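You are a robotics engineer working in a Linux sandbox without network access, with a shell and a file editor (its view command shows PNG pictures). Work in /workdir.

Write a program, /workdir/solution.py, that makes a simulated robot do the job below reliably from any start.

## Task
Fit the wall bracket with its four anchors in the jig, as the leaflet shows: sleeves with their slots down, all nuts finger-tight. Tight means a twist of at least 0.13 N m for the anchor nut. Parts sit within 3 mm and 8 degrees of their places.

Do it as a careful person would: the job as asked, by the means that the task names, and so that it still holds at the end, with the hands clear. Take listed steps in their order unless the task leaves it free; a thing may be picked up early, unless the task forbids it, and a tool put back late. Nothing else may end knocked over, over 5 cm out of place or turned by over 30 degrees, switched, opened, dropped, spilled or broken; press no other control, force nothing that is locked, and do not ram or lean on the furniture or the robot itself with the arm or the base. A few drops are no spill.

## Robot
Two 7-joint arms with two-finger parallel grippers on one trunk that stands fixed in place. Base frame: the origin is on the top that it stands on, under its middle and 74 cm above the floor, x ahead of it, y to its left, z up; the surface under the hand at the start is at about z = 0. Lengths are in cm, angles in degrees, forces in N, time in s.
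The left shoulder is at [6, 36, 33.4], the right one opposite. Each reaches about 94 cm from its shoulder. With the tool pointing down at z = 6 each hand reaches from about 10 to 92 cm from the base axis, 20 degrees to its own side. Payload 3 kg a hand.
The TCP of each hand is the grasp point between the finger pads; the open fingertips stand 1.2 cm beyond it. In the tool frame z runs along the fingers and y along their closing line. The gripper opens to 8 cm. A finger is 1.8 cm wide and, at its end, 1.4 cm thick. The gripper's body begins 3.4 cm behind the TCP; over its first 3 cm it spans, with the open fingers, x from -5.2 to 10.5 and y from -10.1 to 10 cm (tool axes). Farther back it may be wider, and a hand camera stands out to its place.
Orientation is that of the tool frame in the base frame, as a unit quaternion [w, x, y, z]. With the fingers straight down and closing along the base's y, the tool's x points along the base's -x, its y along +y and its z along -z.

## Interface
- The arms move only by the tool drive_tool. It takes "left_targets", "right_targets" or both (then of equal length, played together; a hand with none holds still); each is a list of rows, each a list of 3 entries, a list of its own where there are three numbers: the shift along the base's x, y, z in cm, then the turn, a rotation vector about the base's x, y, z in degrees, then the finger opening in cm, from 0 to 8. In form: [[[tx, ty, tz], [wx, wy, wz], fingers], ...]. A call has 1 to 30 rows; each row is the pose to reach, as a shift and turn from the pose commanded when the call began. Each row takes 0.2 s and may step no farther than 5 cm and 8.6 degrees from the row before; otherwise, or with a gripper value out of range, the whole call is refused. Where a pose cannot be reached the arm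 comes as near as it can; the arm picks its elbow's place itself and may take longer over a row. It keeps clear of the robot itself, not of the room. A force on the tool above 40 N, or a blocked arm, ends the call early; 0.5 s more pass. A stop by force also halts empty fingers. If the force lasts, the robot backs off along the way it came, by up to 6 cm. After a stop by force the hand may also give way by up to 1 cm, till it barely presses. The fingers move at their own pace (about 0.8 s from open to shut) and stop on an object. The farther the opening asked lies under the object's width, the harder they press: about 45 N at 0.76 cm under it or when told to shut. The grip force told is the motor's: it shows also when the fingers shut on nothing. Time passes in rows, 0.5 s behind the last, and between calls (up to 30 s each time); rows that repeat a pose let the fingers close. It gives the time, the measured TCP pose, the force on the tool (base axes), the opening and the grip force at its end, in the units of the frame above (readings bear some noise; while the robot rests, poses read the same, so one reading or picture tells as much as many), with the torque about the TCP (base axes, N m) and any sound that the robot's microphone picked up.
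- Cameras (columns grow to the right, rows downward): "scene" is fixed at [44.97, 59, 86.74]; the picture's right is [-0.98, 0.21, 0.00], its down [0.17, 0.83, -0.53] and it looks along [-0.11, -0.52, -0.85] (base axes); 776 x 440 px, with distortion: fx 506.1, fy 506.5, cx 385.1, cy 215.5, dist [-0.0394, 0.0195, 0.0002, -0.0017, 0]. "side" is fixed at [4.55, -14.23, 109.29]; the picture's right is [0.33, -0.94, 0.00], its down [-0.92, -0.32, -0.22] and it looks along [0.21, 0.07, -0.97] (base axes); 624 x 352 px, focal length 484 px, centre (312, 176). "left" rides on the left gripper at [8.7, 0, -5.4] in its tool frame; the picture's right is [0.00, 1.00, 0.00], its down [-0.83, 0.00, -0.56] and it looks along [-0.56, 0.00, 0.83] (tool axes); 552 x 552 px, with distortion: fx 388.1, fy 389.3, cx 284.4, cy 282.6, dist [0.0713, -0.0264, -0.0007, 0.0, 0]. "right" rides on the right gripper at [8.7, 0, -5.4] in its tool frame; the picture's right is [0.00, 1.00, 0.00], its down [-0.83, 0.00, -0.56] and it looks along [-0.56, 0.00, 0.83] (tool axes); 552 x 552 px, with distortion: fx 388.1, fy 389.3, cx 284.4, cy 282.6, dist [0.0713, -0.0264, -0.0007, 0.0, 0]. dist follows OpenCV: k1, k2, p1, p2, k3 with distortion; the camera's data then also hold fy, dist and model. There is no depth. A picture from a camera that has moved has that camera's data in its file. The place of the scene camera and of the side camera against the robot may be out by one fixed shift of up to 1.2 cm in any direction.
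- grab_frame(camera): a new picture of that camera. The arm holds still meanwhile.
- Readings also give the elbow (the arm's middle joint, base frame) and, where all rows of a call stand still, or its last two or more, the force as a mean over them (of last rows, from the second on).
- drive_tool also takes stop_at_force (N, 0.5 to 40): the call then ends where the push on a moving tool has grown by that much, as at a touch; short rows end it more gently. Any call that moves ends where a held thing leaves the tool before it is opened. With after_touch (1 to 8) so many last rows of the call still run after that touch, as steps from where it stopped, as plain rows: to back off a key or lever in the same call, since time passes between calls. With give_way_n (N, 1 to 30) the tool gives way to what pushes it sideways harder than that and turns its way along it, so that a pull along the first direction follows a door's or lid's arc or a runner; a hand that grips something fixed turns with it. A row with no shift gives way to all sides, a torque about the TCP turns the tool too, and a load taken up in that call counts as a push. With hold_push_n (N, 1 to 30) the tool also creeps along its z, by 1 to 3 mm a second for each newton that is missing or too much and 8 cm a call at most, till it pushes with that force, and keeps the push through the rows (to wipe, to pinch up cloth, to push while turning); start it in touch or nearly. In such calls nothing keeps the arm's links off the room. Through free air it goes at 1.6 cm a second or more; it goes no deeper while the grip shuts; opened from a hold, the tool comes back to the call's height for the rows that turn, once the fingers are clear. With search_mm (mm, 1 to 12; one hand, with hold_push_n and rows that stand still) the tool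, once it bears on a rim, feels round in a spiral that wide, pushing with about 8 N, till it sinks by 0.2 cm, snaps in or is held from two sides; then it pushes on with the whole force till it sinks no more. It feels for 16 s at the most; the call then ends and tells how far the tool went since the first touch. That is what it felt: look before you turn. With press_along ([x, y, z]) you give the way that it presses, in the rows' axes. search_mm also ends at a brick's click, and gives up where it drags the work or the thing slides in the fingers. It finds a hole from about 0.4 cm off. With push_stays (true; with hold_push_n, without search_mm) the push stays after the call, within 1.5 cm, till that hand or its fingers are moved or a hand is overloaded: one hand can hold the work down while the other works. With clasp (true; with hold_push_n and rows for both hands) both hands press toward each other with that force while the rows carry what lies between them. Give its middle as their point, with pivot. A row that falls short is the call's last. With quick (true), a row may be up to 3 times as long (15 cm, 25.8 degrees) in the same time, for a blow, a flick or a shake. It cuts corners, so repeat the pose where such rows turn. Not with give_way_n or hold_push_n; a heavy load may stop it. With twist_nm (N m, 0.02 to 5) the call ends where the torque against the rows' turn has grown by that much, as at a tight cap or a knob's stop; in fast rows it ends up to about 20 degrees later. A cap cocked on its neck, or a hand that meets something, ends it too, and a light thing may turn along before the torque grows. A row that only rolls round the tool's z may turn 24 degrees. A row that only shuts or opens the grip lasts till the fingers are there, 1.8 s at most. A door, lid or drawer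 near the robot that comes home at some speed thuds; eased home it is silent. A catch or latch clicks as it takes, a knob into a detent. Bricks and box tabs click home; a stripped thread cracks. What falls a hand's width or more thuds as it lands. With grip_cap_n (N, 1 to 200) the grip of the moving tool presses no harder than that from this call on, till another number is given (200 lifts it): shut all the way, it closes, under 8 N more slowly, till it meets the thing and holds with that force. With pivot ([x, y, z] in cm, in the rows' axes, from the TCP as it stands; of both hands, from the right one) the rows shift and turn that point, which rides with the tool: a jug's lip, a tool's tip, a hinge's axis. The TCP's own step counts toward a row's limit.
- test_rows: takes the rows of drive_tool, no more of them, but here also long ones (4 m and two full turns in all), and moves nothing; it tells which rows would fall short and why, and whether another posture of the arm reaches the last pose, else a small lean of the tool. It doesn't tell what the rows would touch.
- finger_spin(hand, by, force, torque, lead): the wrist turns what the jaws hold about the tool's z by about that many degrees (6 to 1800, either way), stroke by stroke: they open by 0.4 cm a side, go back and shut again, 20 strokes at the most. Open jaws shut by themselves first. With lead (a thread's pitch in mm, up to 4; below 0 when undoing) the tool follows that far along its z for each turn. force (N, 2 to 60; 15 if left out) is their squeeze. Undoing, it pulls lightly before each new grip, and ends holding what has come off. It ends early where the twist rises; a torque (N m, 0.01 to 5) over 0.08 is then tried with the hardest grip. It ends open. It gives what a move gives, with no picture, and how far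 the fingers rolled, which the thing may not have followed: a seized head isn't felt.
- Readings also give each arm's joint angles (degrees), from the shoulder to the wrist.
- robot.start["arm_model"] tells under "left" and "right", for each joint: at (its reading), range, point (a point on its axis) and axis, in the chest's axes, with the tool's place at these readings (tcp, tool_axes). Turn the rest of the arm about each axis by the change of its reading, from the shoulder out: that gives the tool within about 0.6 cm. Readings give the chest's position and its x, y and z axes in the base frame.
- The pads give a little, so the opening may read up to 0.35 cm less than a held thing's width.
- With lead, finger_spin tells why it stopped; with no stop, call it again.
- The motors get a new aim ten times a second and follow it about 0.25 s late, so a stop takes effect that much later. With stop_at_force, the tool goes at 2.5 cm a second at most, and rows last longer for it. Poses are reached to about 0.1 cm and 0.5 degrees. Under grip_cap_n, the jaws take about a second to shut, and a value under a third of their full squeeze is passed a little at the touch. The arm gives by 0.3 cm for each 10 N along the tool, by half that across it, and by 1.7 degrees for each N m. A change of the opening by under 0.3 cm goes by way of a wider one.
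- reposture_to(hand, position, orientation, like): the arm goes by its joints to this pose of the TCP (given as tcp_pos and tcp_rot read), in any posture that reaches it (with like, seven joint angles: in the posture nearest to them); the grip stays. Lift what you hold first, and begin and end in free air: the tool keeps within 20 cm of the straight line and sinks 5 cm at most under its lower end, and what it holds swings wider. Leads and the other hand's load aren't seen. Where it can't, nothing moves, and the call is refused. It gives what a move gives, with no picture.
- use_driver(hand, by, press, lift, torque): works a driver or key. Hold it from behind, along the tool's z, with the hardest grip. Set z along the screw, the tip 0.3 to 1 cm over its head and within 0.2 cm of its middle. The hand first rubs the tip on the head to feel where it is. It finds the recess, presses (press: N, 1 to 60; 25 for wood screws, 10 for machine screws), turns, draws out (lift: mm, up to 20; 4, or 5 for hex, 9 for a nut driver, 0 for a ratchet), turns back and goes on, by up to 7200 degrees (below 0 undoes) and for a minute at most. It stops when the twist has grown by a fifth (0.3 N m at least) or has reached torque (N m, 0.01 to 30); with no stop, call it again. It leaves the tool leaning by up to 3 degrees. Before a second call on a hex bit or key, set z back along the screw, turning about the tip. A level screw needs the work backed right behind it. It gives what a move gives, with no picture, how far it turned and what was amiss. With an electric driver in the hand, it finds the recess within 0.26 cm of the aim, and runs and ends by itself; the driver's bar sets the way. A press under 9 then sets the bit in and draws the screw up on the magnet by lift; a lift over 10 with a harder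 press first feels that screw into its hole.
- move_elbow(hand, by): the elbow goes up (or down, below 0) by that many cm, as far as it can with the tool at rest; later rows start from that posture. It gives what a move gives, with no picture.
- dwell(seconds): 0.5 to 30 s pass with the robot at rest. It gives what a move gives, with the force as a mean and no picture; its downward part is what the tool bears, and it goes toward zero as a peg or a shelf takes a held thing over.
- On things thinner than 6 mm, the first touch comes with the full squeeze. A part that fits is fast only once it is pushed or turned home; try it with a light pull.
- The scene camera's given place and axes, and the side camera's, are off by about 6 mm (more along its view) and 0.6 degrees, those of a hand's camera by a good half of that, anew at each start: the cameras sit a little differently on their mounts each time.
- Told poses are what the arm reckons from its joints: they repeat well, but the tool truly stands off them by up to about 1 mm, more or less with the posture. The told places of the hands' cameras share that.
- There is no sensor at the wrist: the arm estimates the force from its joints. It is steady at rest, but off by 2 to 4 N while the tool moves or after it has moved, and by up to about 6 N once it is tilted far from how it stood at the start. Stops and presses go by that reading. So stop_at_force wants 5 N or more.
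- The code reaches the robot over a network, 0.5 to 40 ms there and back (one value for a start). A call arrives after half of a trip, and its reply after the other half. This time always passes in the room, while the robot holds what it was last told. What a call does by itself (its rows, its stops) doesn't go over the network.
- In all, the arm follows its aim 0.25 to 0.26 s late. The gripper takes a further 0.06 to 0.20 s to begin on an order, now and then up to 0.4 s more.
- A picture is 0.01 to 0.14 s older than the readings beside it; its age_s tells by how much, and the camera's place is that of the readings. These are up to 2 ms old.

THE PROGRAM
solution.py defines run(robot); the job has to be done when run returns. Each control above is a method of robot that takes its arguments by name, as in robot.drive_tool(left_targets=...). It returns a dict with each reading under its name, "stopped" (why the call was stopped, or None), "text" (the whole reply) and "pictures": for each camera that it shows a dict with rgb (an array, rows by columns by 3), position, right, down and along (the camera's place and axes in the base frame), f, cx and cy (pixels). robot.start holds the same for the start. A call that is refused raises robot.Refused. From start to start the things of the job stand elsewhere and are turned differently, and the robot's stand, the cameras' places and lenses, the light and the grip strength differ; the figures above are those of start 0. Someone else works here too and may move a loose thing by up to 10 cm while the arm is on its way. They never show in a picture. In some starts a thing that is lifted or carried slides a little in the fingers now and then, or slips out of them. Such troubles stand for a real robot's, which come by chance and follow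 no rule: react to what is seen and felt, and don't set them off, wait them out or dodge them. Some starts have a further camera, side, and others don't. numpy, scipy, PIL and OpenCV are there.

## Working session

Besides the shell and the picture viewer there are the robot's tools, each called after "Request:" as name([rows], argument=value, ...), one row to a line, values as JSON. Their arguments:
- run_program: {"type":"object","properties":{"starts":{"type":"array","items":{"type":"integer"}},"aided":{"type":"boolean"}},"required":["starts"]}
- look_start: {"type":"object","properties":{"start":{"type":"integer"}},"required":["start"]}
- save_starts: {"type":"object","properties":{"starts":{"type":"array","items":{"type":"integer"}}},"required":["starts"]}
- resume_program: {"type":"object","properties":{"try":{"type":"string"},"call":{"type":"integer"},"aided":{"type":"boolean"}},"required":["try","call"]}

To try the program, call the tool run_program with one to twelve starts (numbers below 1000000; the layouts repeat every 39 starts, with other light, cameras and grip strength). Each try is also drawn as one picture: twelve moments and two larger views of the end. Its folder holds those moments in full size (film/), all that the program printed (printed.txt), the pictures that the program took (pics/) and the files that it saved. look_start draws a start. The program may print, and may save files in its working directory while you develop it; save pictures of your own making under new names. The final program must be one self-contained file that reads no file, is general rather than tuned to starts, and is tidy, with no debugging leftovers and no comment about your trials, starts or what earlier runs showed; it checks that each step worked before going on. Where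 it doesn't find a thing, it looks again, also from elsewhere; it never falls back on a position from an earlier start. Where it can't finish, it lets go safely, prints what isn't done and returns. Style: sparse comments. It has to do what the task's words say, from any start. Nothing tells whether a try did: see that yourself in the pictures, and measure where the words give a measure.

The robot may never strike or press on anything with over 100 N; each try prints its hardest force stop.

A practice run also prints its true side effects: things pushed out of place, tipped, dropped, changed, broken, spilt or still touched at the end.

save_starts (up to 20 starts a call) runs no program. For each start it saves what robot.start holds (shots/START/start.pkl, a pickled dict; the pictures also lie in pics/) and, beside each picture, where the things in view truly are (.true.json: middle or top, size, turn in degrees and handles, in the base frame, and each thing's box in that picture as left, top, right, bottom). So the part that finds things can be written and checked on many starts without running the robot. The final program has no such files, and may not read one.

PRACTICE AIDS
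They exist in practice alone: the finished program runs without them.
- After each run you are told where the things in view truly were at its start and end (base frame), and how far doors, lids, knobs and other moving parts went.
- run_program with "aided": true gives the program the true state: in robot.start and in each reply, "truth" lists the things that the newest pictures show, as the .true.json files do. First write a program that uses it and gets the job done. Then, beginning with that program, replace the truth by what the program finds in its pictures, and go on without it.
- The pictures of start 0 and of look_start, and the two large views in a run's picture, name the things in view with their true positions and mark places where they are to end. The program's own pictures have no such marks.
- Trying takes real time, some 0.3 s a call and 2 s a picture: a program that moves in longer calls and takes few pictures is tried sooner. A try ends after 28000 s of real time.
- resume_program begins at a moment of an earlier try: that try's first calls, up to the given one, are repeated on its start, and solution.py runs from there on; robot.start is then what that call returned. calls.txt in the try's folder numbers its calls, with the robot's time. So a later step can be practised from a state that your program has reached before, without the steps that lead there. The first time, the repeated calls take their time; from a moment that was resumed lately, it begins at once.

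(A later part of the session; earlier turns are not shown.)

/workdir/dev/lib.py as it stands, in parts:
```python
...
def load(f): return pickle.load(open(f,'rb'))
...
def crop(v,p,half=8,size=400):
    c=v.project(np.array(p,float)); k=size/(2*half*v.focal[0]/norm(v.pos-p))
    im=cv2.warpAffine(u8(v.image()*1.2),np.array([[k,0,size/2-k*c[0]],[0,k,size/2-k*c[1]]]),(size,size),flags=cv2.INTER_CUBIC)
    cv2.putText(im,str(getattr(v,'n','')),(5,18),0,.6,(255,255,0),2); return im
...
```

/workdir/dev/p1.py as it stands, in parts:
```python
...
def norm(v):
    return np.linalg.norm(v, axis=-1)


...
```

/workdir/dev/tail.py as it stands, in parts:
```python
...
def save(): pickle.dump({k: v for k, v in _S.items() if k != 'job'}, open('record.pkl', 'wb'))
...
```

```bash
cd /workdir/dev; cat p4.py
```

```text
def box_points(half, heights, middle=(0, 0), spacing=0.5):
    x, y = (c + np.linspace(-h, h, int(2 * h / spacing) + 2) for c, h in zip(middle, half))
    return np.array(list(itertools.product(x, y, heights)))


def pipe_points(radius, heights, middle=(0, 0), n=12):
    return np.vstack([radius * around(n) + at_height(middle, z) for z in heights])


def placed(points, place):
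    return points @ rz(place[3]).T + at_height(place, 0)


SOLIDS = {
    'bolt': np.vstack([pipe_points(1.08, (0, 0.8)), pipe_points(0.6, np.linspace(1.4, 9.4, 13), n=8)]),
    'sleeve': pipe_points(0.8, np.linspace(0, 6, 10)),
    'bracket': np.vstack([box_points(PLATE_HALF, [0, PLATE_TOP])]
                         + [box_points((np.sqrt(2.3 ** 2 - max(z - 2.3, 0) ** 2) + 0.01, 0.22), [z], (0, y))
                            for y in (-1.43, 1.43) for z in (1.2, 2.3, 3.0, 3.6, 4.1, 4.45, 4.59)]),
    'washer': pipe_points(1.3, (0, 0.25), n=16),
    'nut': pipe_points(1.05, (0, 0.5, 1))}
JIG_POINTS = np.vstack([box_points(JIG_HALF, [DECK])] + [box_points((1.2, 1.2), [0.4], (0, y)) for y in (-10.1, 10.1)]
                       + [pipe_points(0.45, [0.7], (0, y)) for y in (-10.1, 10.1)]
                       + [pipe_points(r, [SOCKET_TOP], c, 20) for c in CORNERS for r in (1.3, SOCKET_RADIUS)])
MAST_POINTS = np.vstack([pipe_points(5.5, (1, 3, 5, 7), n=24), box_points((9.8, 2.7), (8, 11.3), (-1.5, 0), 1.0)]
                        + [pipe_points(2.3, [z], (2.9 - 0.23 * z, 0), 8) for z in range(12, 80, 2)])


def solid(part):
    return SOLIDS[part.kind] @ part.rot.T + part.pos


def board_points(name, place):
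    half, top = BOARDS[name]
    extra = {'rack': [box_points(half, [top / 2], spacing=1.0)], 'pegs': [pipe_points(0.5, [2.8], p) for p in STATIONS],
             'washers': [box_points((0.55, 10), [RAIL], (2.5, 0))]}
    return placed(np.vstack([box_points(half, [top])] + extra[name]), place)


def leaflet_points(place):
    points = box_points(LEAFLET_HALF, [0], spacing=1.2)
    points[:, 2] = np.minimum((points[:, 0] + LEAFLET_HALF[0]) * np.tan(np.radians(LEAFLET_SLOPE)), 25.5)
    sides = points[np.abs(points[:, 1]) > LEAFLET_HALF[1] - 0.1]
    return placed(np.vstack([points] + [sides * [1, 1, k] for k in np.arange(0, 1, 0.1)]), place)


def hand_boxes(gap):
    """The hand's half on its +y side: low corner, high corner and the margin to keep. The fingers come first."""
    g = gap / 2
    return [((-0.9, g, -0.6), (0.9, g + 1.4, 1.2), 0.12), ((-1.0, g + 0.1, -2.0), (1.0, g + 2.05, -0.6), 0.15),
            ((-1.05, g + 0.3, -3.4), (1.05, g + 2.7, -2.0), 0.2), ((-3.2, 0, -10.5), (3.2, 10.1, -3.4), 0.4),
            ((-5.2, 0, -8.3), (-3.0, 1.8, -4.5), 0.35), ((3.0, 0, -9.0), (7.0, 1.0, -4.6), 0.4),
            ((6.9, 0, -7.2), (10.5, 1.5, -3.6), 0.4), ((-4.8, 0, -21.0), (4.8, 4.8, -10.5), 0.8),
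            ((-4.0, 0, -16.0), (4.0, 8.8, -11.0), 0.8)]


def hand_corners(gap, first=0):
    corners = np.array([c for low, high, _ in hand_boxes(gap)[first:] for c in itertools.product(*zip(low, high))])
    return np.vstack([corners, corners * [1, -1, 1]])


def lowest(R, gap, held=None):
    """How far the hand and its load reach below the TCP."""
    points = hand_corners(gap) if held is None else np.vstack([hand_corners(gap), solid(held)])
    return -(R[..., 2, :] @ points.T).min(-1)


def hand_room(cloud, p, R, gap, most=2.0):
    """The room between the hand and the cloud or the table at each pose, beyond the margins."""
    room = np.minimum((p[:, 2:] + R[:, 2] @ hand_corners(gap, 3).T).min(1) - 0.35, most)
    floor = (p[:, 2] - lowest(R, gap)).min() - most
    cloud = cloud[(cloud[:, 2] > floor) & ((cloud > p.min(0) - 24) & (cloud < p.max(0) + 24)).all(1)].astype(np.float32)
    for k in np.nonzero(room > 0)[0]:
        local = (cloud - p[k].astype(np.float32)) @ R[k].astype(np.float32)
        local[:, 1] = np.abs(local[:, 1])
        local = local[(local[:, 2] < 1.2 + most) & (np.abs(local[:, :2]) < 10.5 + most).all(1)]
        for low, high, margin in hand_boxes(gap) if len(local) else ():
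            outside = np.maximum(np.maximum(np.float32(low) - local, local - np.float32(high)), 0)
            room[k] = min(room[k], np.sqrt(np.einsum('ij,ij->i', outside, outside).min()) - margin)
            if room[k] < 0:
                break
    return room


# Points in the hand, and how far the robot keeps each from the axis of an arm's foot and of the column above it.
GUARDS = np.array([[0, y, -0.25, 11.0, 9.5] for y in (-2.4, 0, 2.4)] + [[0, y, -5.1, 12.25, 10.4] for y in np.linspace(-7.8, 7.8, 5)]
                  + [[0, 0, z, 14.95, 14.95] for z in (-6, -11, -16, -21)] + [[9.2, 0, -6.6, 11.4, 9.0]])
FOOT, COLUMN, TRUNK = 10.5, 42.0, np.array([0.3, 0, 5.1])
FULL_GRIP = 200
# Leaning back with the forearm up, an arm is out of the other's way. The robot keeps the other's links this far from it.
PARKED, LINK_GUARDS = np.array([0.0, -45, 0, 60, 0, 100, 0]), np.r_[[19] * 11, 17.5, 17, 16, 14, 14]


def steps(start, end, slow):
    """Points on a way down, close together around the heights where a touch is likely."""
    heights = [start[2]]
    while heights[-1] > end[2]:
        room = min(abs(heights[-1] - z + 0.1) for z in slow)
        heights.append(max(heights[-1] - np.clip(room - 0.45, 0.14, 0.45), end[2]))
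    return [end + (start - end) * (z - end[2]) / (start[2] - end[2]) for z in heights[1:]] or [end]


class Arm:
    """One arm: what it can reach, and how it is moved."""

    def __init__(self, robot, hand, readings):
        self.robot, self.hand, self.readings = robot, hand, readings
        self.side = 1 if hand == 'left' else -1
        self.kin = Kinematics(readings['arm_model'][hand], np.array(readings['chest position']), np.array(readings['chest axes']))
        self.base = self.kin.base + [0.5, -0.7 * self.side, 0]
        self.opening = min(8.0, self.read('finger_gap'))
        self.mount, self.other, self.jig, self.held, self.width = Mount(), None, None, None, 0.0
        self.parked, self.cap = False, FULL_GRIP

    def read(self, name):
        return self.readings[f'{self.hand}_{name}']

    def pose(self):
        return np.array(self.read('tcp_pos'), float), Rotation.from_quat(np.roll(self.read('tcp_rot'), -1)).as_matrix()

    def joints(self):
        return np.array(self.read('joint angles'), float)

    def seeds(self, p, R):
        bearing, q = heading(p - self.kin.base), np.tile([0.0, 0, 0, 130, 0, 55, 0], (len(p), 1))
        middle = (self.kin.low[6] + self.kin.high[6]) / 2
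        q[:, 0] = bearing * self.kin.axes[0, 2]
        q[:, 6] = middle + wrap(self.roll_sense() * (heading(R[:, :, 1]) - 90 - bearing) - middle)
        return q

    def is_at(self, p, R):
        here, turned = self.pose()
        return norm(here - p) < 0.8 and norm(rotvec(R @ turned.T)) < 4

    def nominal(self):
        """The posture for the tool's pose that has the elbow up."""
        p, R = (value[None] for value in self.pose())
        seed = self.seeds(p, R)
        seed[0, 6] = self.joints()[6] + wrap(seed[0, 6] - self.joints()[6])
        q, solved = self.kin.solve(p, R, seed, 24)
        return q[0] if solved[0] and abs(q[0, 2]) < 70 else self.joints()

    def roll_sense(self):
        """How the last joint's reading follows the yaw of a hand that points down."""
        return -np.sign(self.kin.axes[6] @ self.kin.rot[:, 2])

    def roll_left(self, q, way):
        """How far the last joint can still turn the hand's yaw up (way 1) or down (way -1)."""
        return self.kin.high[6] - q[..., 6] if way * self.roll_sense() > 0 else q[..., 6] - self.kin.low[6]

    def links(self, q):
        """Points along the arm from the shoulder to the hand."""
        tcp, rot, points, _ = self.kin.forward(q)
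        chain = [points[:, 1], points[:, 3], points[:, 4], tcp - 21 * rot[:, :, 2], tcp - 7 * rot[:, :, 2]]
        return np.stack([a + (b - a) * k / n for a, b, n in zip(chain, chain[1:], (4, 7, 2, 3)) for k in range(1, n + 1)], 1)

    def body_room(self, p, R):
        """The room between the hand and the robot's bases and trunk."""
        points = p[:, None] + GUARDS[:, :3] @ R.transpose(0, 2, 1)
        posts = [(at_height(arm.base, top), GUARDS[:, k]) for arm in (self, self.other) for top, k in ((FOOT, 3), (COLUMN, 4))]
        rooms = [norm(np.maximum(points - top, [-999, -999, 0])) - guard for top, guard in posts + [(TRUNK, GUARDS[:, 3] - 4.8)]]
        return np.min(rooms, (0, 2)) - 0.1

    def link_room(self, q, cloud):
        """The room around the arm's links, with the other arm parked."""
        links, tall = self.links(q), cloud[cloud[:, 2] > 5]
        room = np.minimum(cKDTree(tall).query(links[:, :-3])[0].min(1), links[:, :-3, 2].min(1)) - 7.5
        other = np.vstack([self.other.kin.points[1], self.other.links(PARKED)[0]])
        return np.minimum(room, (cKDTree(other).query(links)[0] - LINK_GUARDS).min(1))

    def rest(self):
        """A folded posture over the arm's own end of the table."""
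        bearing = 50 * self.side
        p, R = at_height(self.kin.base + 35 * rz(bearing) @ EX, 42)[None], tool(bearing)[None]
        return self.kin.solve(p, R, self.seeds(p, R))[0][0]

    def hub(self, q, most=45):
        """A posture high over the open table, on the side that q is turned to."""
        bearing = heading(self.kin.forward(q)[0][0] - self.kin.base)
        return np.r_[np.clip(bearing, -most, most) * self.kin.axes[0, 2], self.rest()[1:6], q[6]]

    def rate(self, p, R, gap, cloud, seed=None):
        """Postures for tool poses, and a cost that is infinite where they can't be taken."""
        q, cost = np.zeros((len(p), 7)), np.full(len(p), np.inf)
        body = self.body_room(p, R)
        k = np.nonzero((body > 0) & (norm(p - self.kin.base) < 100))[0]
        if len(k):
            q[k], solved = self.kin.solve(p[k], R[k], self.seeds(p[k], R[k]) if seed is None else seed, 24)
            rolls = np.minimum(self.roll_left(q[k], 1), self.roll_left(q[k], -1))
            k = k[solved & (np.abs(q[k, 2]) < np.interp(q[k, 3], (160, 170), (60, 20))) & (np.abs(q[k, 4]) < 115) & (q[k, 3] > 22) & (rolls > 12)]
        if len(k):
            room = np.minimum(hand_room(cloud, p[k], R[k], gap), self.link_room(q[k], cloud))
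            slack = np.minimum(q[k] - self.kin.low, self.kin.high - q[k]).min(1)
            strain = np.clip(1 - slack / 15, 0, 1) + np.clip(1 - body[k] / 1.5, 0, 1) + np.clip(1.3 - q[k, 3] / 60, 0, 1)
            strain += np.clip(np.abs(q[k, 2]) / 20 - 1, 0, 2)
            cost[k] = np.where(room > 0, 2 * np.clip(1 - room / 1.2, 0, 1) ** 2 + strain, np.inf)
        return q, cost

    def call(self, name, **arguments):
        reply = getattr(self.robot, name)(**arguments)
        self.readings.update({key: value for key, value in reply.items() if key.startswith(HANDS)})
        note('  call', self.hand, name, reply.get('clock'), self.pose()[0], self.read('finger_gap'), self.read('grasp_force'), self.read('ft_force'), self.joints(), remarks(reply))
        if self.held is not None and self.read('finger_gap') < self.width - 0.45:
            kind, self.held = self.held.kind, None
            raise Trouble(f'a {kind} slipped out of the fingers')
        return reply

    def drive(self, rows, **options):
        rows = [[[float(v) for v in shift], [float(v) for v in turned], float(self.opening)] for shift, turned in rows]
        return self.call('drive_tool', **{self.hand + '_targets': rows}, **options)

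    def rows(self, poses, step):
        """Rows from where the tool is, each with the number of the pose that it leads to."""
        here, turned = self.pose()
        p0, R0, out = here, turned, []
        for index, (p, R) in enumerate(poses):
            w = rotvec(R @ R0.T)
            n = max(1, int(np.ceil(max(norm(p - p0) / step, norm(w) / 8.0))))
            out += [((p0 + (p - p0) * k / n - here, rotvec(turn(w, k / n) @ R0 @ turned.T)), index + (k == n)) for k in range(1, n + 1)]
            p0, R0 = p, R
        return out

    def follow(self, poses, step=4.5, rest=0, **options):
        """Drives through the poses; tells whether it got to the end without a stop."""
        for _ in range(8):
            rows = self.rows(poses, step)
            batch = [row for row, _ in rows[:21]]
            reply = self.drive(batch + batch[-1:] * rest * (len(rows) <= 21), **options)
            if reply['stopped'] and not options:
                raise Trouble('the arm met something')
            if reply['stopped']:
                return False
            if len(rows) <= 21:
                break
            poses = poses[rows[20][1]:]
        if not self.is_at(*poses[-1]):
            raise Unreached('a pose was out of reach')
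        return True

    def move(self, p, R=None, **how):
        return self.follow([(np.array(p, float), self.pose()[1] if R is None else R)], **how)

    def settle(self, p, R, point=np.zeros(3)):
        """Brings a point of the tool closely to where it is at the pose p, R."""
        self.move(p, R, rest=1)
        for _ in range(3):
            here, turned = self.pose()
            miss = p + R @ point - here - turned @ point
            if norm(miss[:2]) < 0.035 and norm(rotvec(R @ turned.T)) < 0.6:
                break
            self.move(p, R, rest=1) if norm(rotvec(R @ turned.T)) > 0.6 else self.move(here + miss, rest=1)

    def descend(self, z, step=0.15, force=7.0):
        """Goes straight down to the height z unless it touches something first."""
        p, R = self.pose()
        return p[2] <= z or self.move(at_height(p, z), R, step=step, stop_at_force=force)

    def roll(self, angle, axis, shift=np.zeros(3), step=24.0):
        """Turns the tool about an upright axis while it shifts; tells whether it got to the end without a stop."""
        lever = self.pose()[0] - axis
        shares = np.linspace(0, 1, max(1, int(np.ceil(abs(angle) / step))) + 1)[1:]
        rows = [(rz(angle * k) @ lever - lever + shift * k, angle * k * UP) for k in shares]
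        return not self.drive(rows + rows[-1:], quick=True)['stopped']

    def fingers(self, opening, **options):
        self.opening = float(np.clip(opening, 0, 8))
        self.drive([(np.zeros(3), np.zeros(3))], **options)
        return self.read('finger_gap')

    def shut(self, force=FULL_GRIP):
        options, self.cap = {} if force == self.cap else {'grip_cap_n': force}, force
        return self.fingers(0, **options)

    def let_go(self, opening):
        self.held = None
        self.fingers(opening)

    def can_follow(self, poses):
        p0, R0 = self.pose()
        rows = [[list(map(float, p - p0)), list(map(float, rotvec(R @ R0.T))), self.opening] for p, R in poses]
        text = self.robot.test_rows(**{self.hand + '_targets': rows})['text']
        note('  test', text)
        return 'fall short' not in text

    def reposture(self, q, p=None, R=None):
        """Goes by the joints; tells whether the robot found a way."""
        if p is None:
            p, R = (value[0] for value in self.kin.forward(q)[:2])
        try:
            reply = self.call('reposture_to', hand=self.hand, position=list(map(float, p)), like=list(map(float, q)),
                              orientation=list(map(float, np.roll(Rotation.from_matrix(R).as_quat(), 1))))
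        except self.robot.Refused:
            return False
        return not reply['stopped']

    def raise_elbow(self):
        try:
            self.call('move_elbow', hand=self.hand, by=15.0)
        except self.robot.Refused:
            pass

    def look(self):
        picture = self.call('grab_frame', camera=self.hand)['pictures'][self.hand]
        return View(picture, self.pose()[0], self.read('finger_gap'), self.mount)
```

```bash
cd /workdir/runs/027_start626; python3 -c "
from PIL import Image, ImageDraw
n=['114_left','116_left','137_left','139_left','185_right','187_right','232_left','234_left','278_right','280_right','323_left','326_left']
W=Image.new('RGB',(4*420,3*420))
for k,s in enumerate(n):
    im=Image.open('pics/'+s+'.png').resize((420,420)); ImageDraw.Draw(im).text((5,5),s,fill='red'); W.paste(im,(k%4*420,k//4*420))
W.save('/workdir/dev/v.png')"; sed -n 130,150p calls.txt | tr '\n' ';'
```

```text
130 196.4 s grab_frame;131 198.6 s reposture_to;132 198.6 s grab_frame;133 200.6 s reposture_to;134 200.6 s grab_frame;135 202.2 s reposture_to;136 202.2 s grab_frame;137 203.9 s reposture_to;138 203.9 s grab_frame;139 206.4 s drive_tool;140 209.4 s reposture_to;141 212.4 s reposture_to;142 215.0 s reposture_to;143 215.0 s grab_frame;144 216.3 s reposture_to;145 216.3 s grab_frame;146 217.6 s reposture_to;147 217.6 s grab_frame;148 219.8 s reposture_to;149 219.8 s grab_frame;150 221.3 s reposture_to;
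```

View /workdir/dev/v.png

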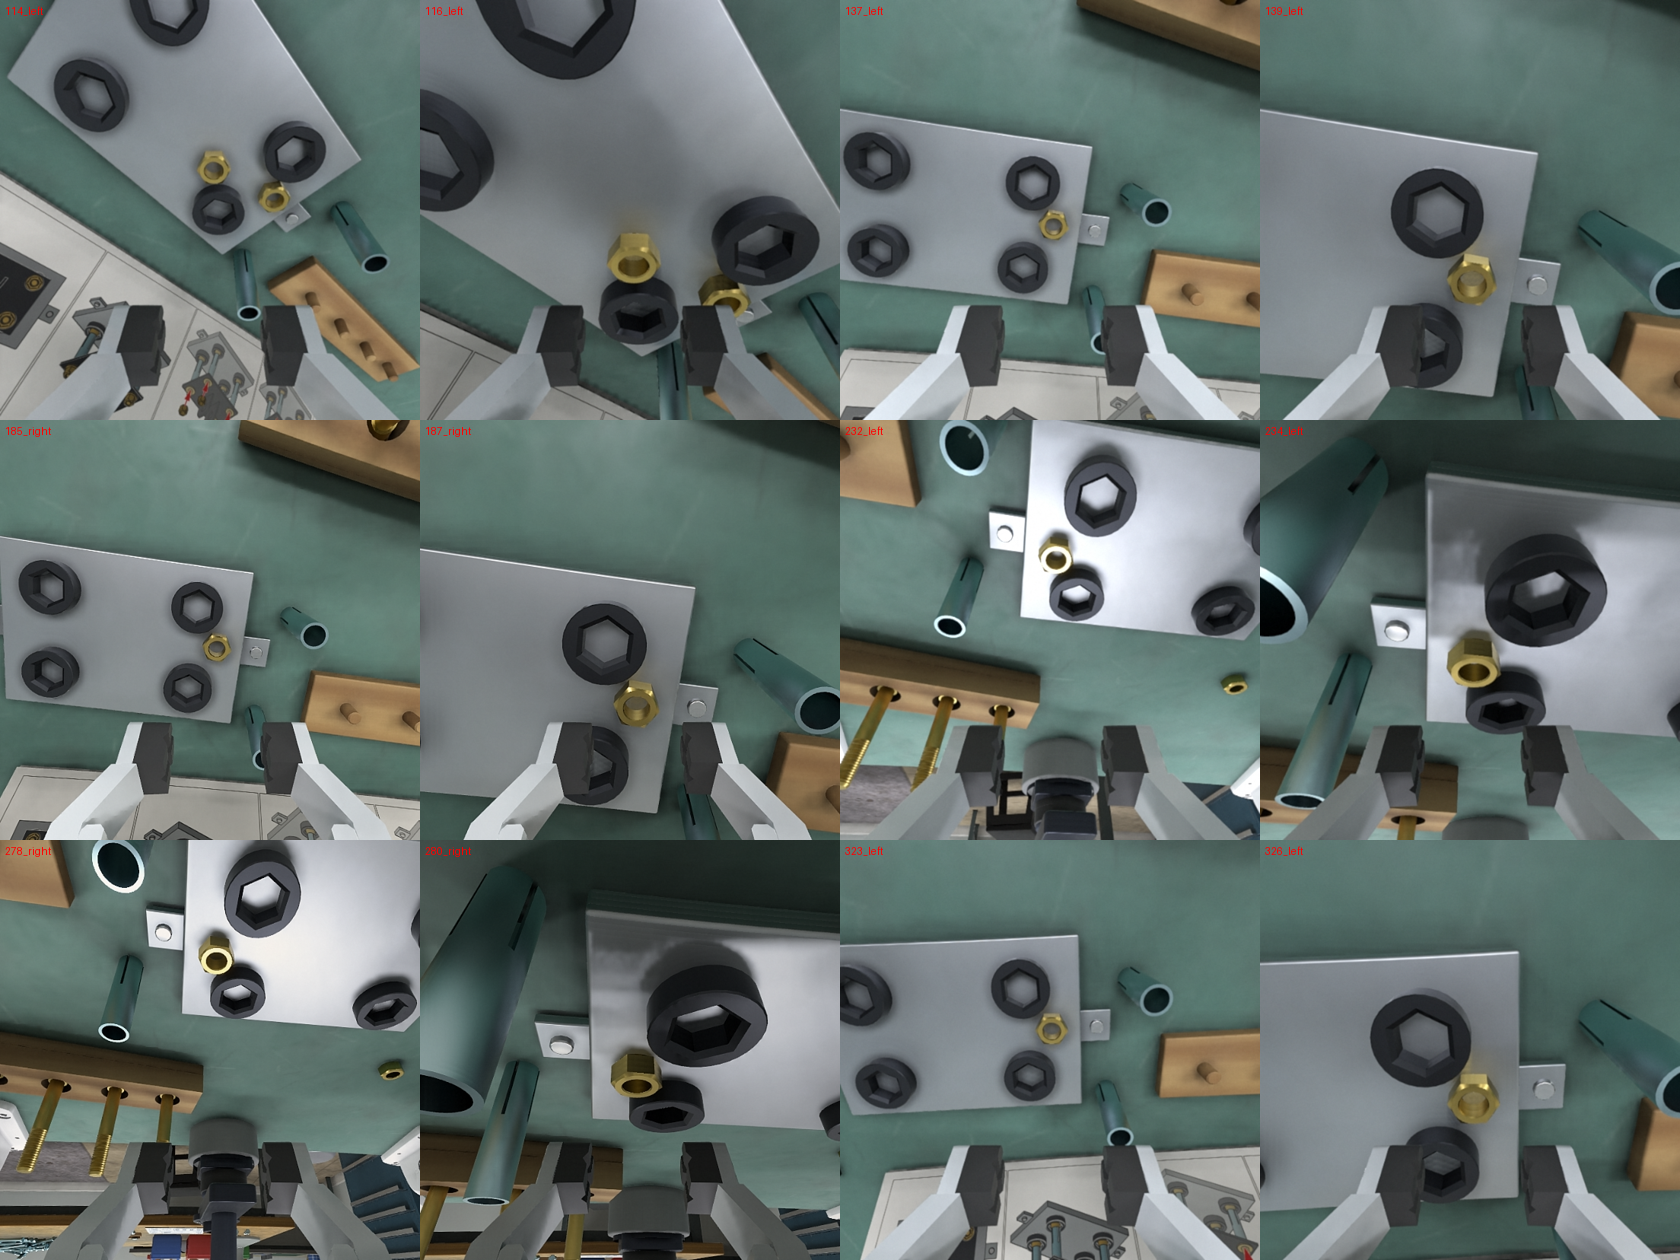

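```bash
cd /workdir/runs; cat > ../dev/ends.py <<'E'
import sys,glob,json,numpy as np,cv2
from PIL import Image, ImageDraw
runs=sorted(glob.glob('/workdir/runs/%s_start*'%sys.argv[1])); back=int(sys.argv[2]) if len(sys.argv)>2 else 1
W=Image.new('RGB',(4*400,3*400))
for k,r in enumerate(runs):
    P=sorted(glob.glob(r+'/pics/*.png'),key=lambda s:int(s.split('/')[-1].split('_')[0]))
    im=Image.open(P[-back]).crop((110,60,460,410)).resize((400,400),Image.LANCZOS); ImageDraw.Draw(im).text((5,5),r[-3:],fill='red'); W.paste(im,(k%4*400,k//4*400))
W.save('/workdir/dev/v.png')
E
python3 ../dev/ends.py 027 1
```

```text
(no output)
```

View /workdir/dev/v.png

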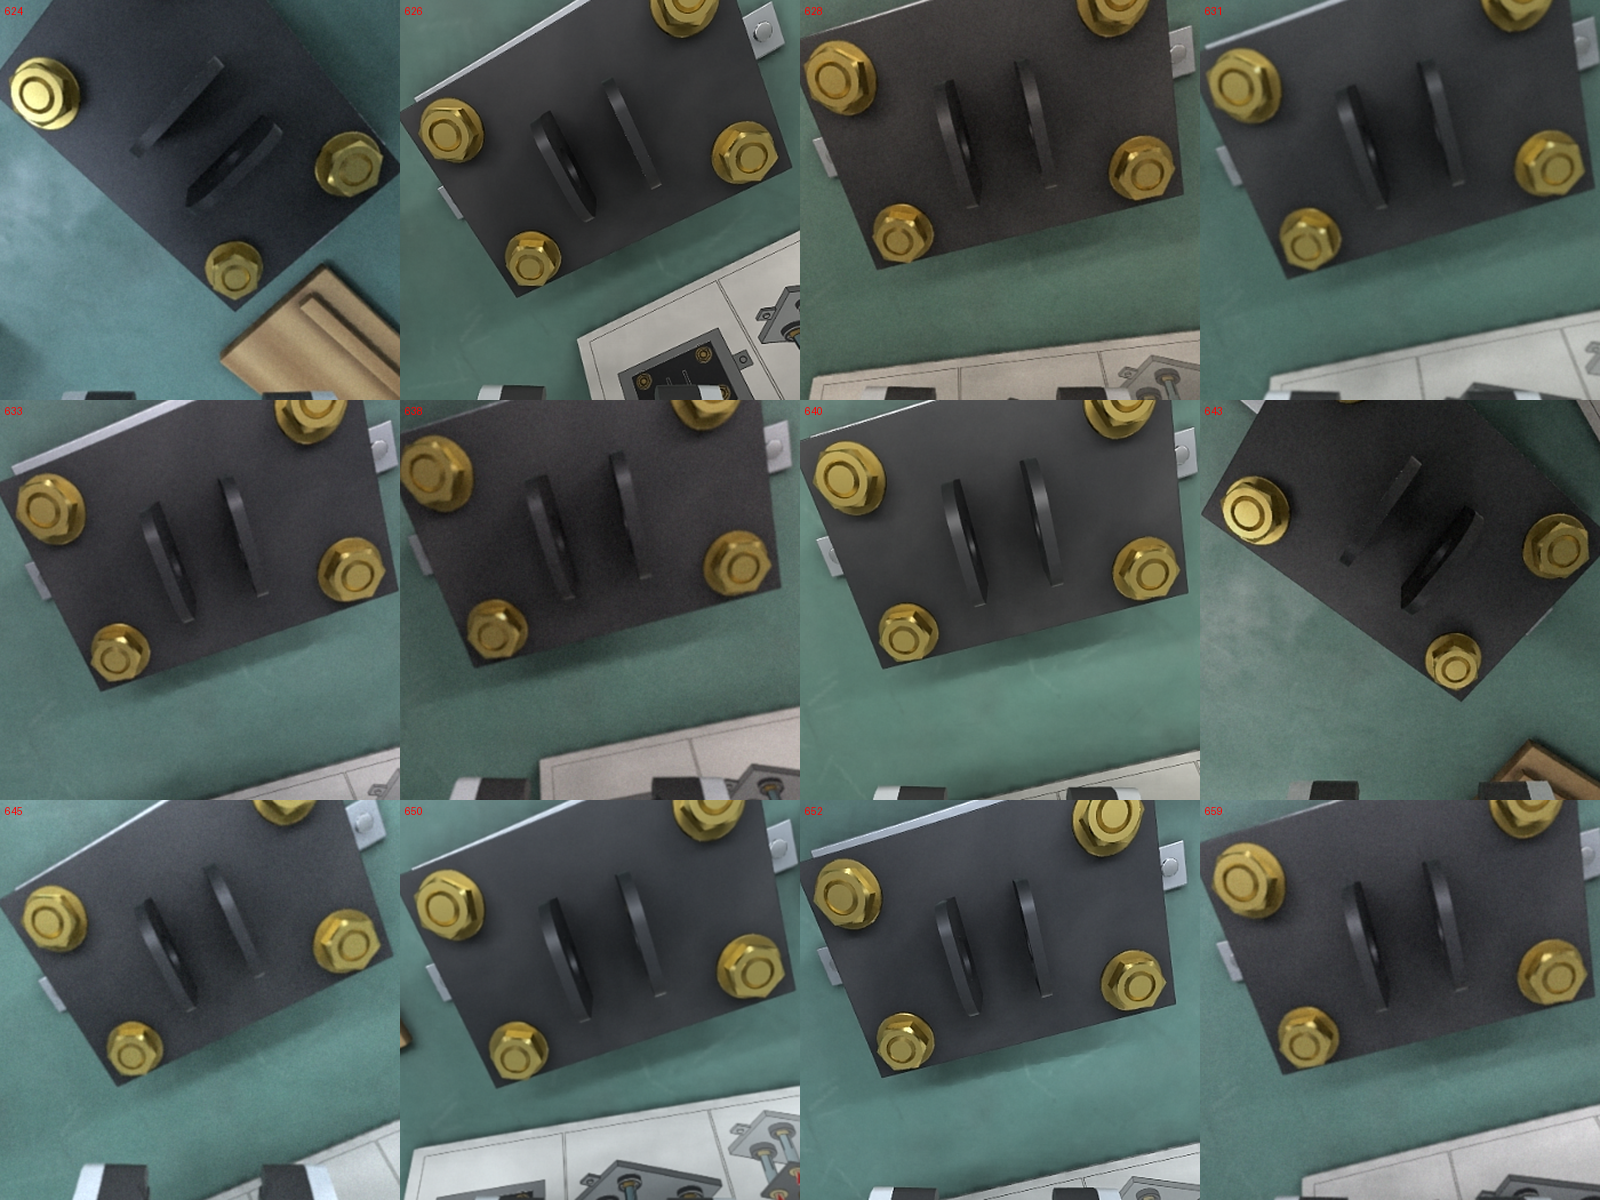

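```bash
cd /workdir/runs; cat > ../dev/slots.py <<'E'
import sys,glob,json,numpy as np,cv2
from PIL import Image, ImageDraw
J=eval(sys.argv[2]); part=int(sys.argv[3])
runs=sorted(glob.glob('/workdir/runs/%s_start*'%sys.argv[1]))[part*6:part*6+6]
def proj(c,P):
    A=np.array([c['right'],c['down'],c['along']]); q=(np.array(P,float)-c['position'])@A.T
    K=np.array([[c['f'],0,c['cx']],[0,c['fy'],c['cy']],[0,0,1]])
    return cv2.projectPoints(q,np.zeros(3),np.zeros(3),K,np.array(c['dist'],float))[0][:,0],q[:,2]
W=Image.new('RGB',(12*130,6*210))
for k,r in enumerate(runs):
    jx,jy=J[int(r[-3:])]
    P=[p for p in sorted(glob.glob(r+'/pics/*.png'),key=lambda s:int(s.split('/')[-1].split('_')[0])) if not p.split('/')[-1].startswith('000')]
    for ci,(dx,dy) in enumerate([(a,b) for a in(-3.2,3.2) for b in (-5.2,5.2)]):
        C=[]
        for n,p in enumerate(P):
            c=json.load(open(p[:-4]+'.json')); x,y=jx+dx,jy+dy
            px,d=proj(c,[(x,y,2.8),(x,y,10.6),(x,y,5),(x,y,7)])
            if d.min()<5 or px.min()<15 or px.max()>537 or d.max()>34: continue
            L=np.linalg.norm(px[0]-px[1])
            if L<45: continue
            im=cv2.imread(p)
            col=np.mean([im[int(v),int(u)] for u,v in px[2:]],0); tip=im[int(px[1,1]),int(px[1,0])].astype(float)
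            if col[0]>col[2]+8 and tip[2]>tip[0]+25 and col.mean()>35: C.append((L,n,p,px))
        for j,(L,n,p,px) in enumerate(sorted(C,key=lambda c:-c[0])[:3]):
            u=(px[0]-px[1])/L; s=L/160; m=(px[0]+px[1])/2; rgt=np.array([u[1],-u[0]])
            M=np.c_[rgt*s,u*s,m-rgt*s*65-u*s*105]
            crop=cv2.warpAffine(cv2.imread(p),M,(130,210),flags=cv2.INTER_CUBIC|cv2.WARP_INVERSE_MAP)
            crop=(255*(crop/255.)**.7).astype(np.uint8)
            im=Image.fromarray(crop[...,::-1]); ImageDraw.Draw(im).text((2,2),r[-3:]+' c%d '%ci+p.split('/')[-1][:4],fill='red'); W.paste(im,((ci*3+j)*130,k*210))
W.save('/workdir/dev/v%d.png'%part)
E
J="{624:(32,-2),626:(32,-2),628:(32,18),631:(27,3),633:(32,8),638:(32,18),640:(32,18),643:(32,-12),645:(32,-2),650:(32,8),652:(32,18),659:(32,18)}"; python3 ../dev/slots.py 027 "$J" 0 & python3 ../dev/slots.py 027 "$J" 1; wait; python3 -c "
import glob
from PIL import Image
W=Image.new('RGB',(1104,552))
for k,s in enumerate((624,643)):
    P=sorted(glob.glob('027_start%d/pics/*.png'%s),key=lambda s:int(s.split('/')[-1].split('_')[0])); W.paste(Image.open(P[-1]),(552*k,0))
W.save('../dev/v.png')"
```

```text
(no output)
```

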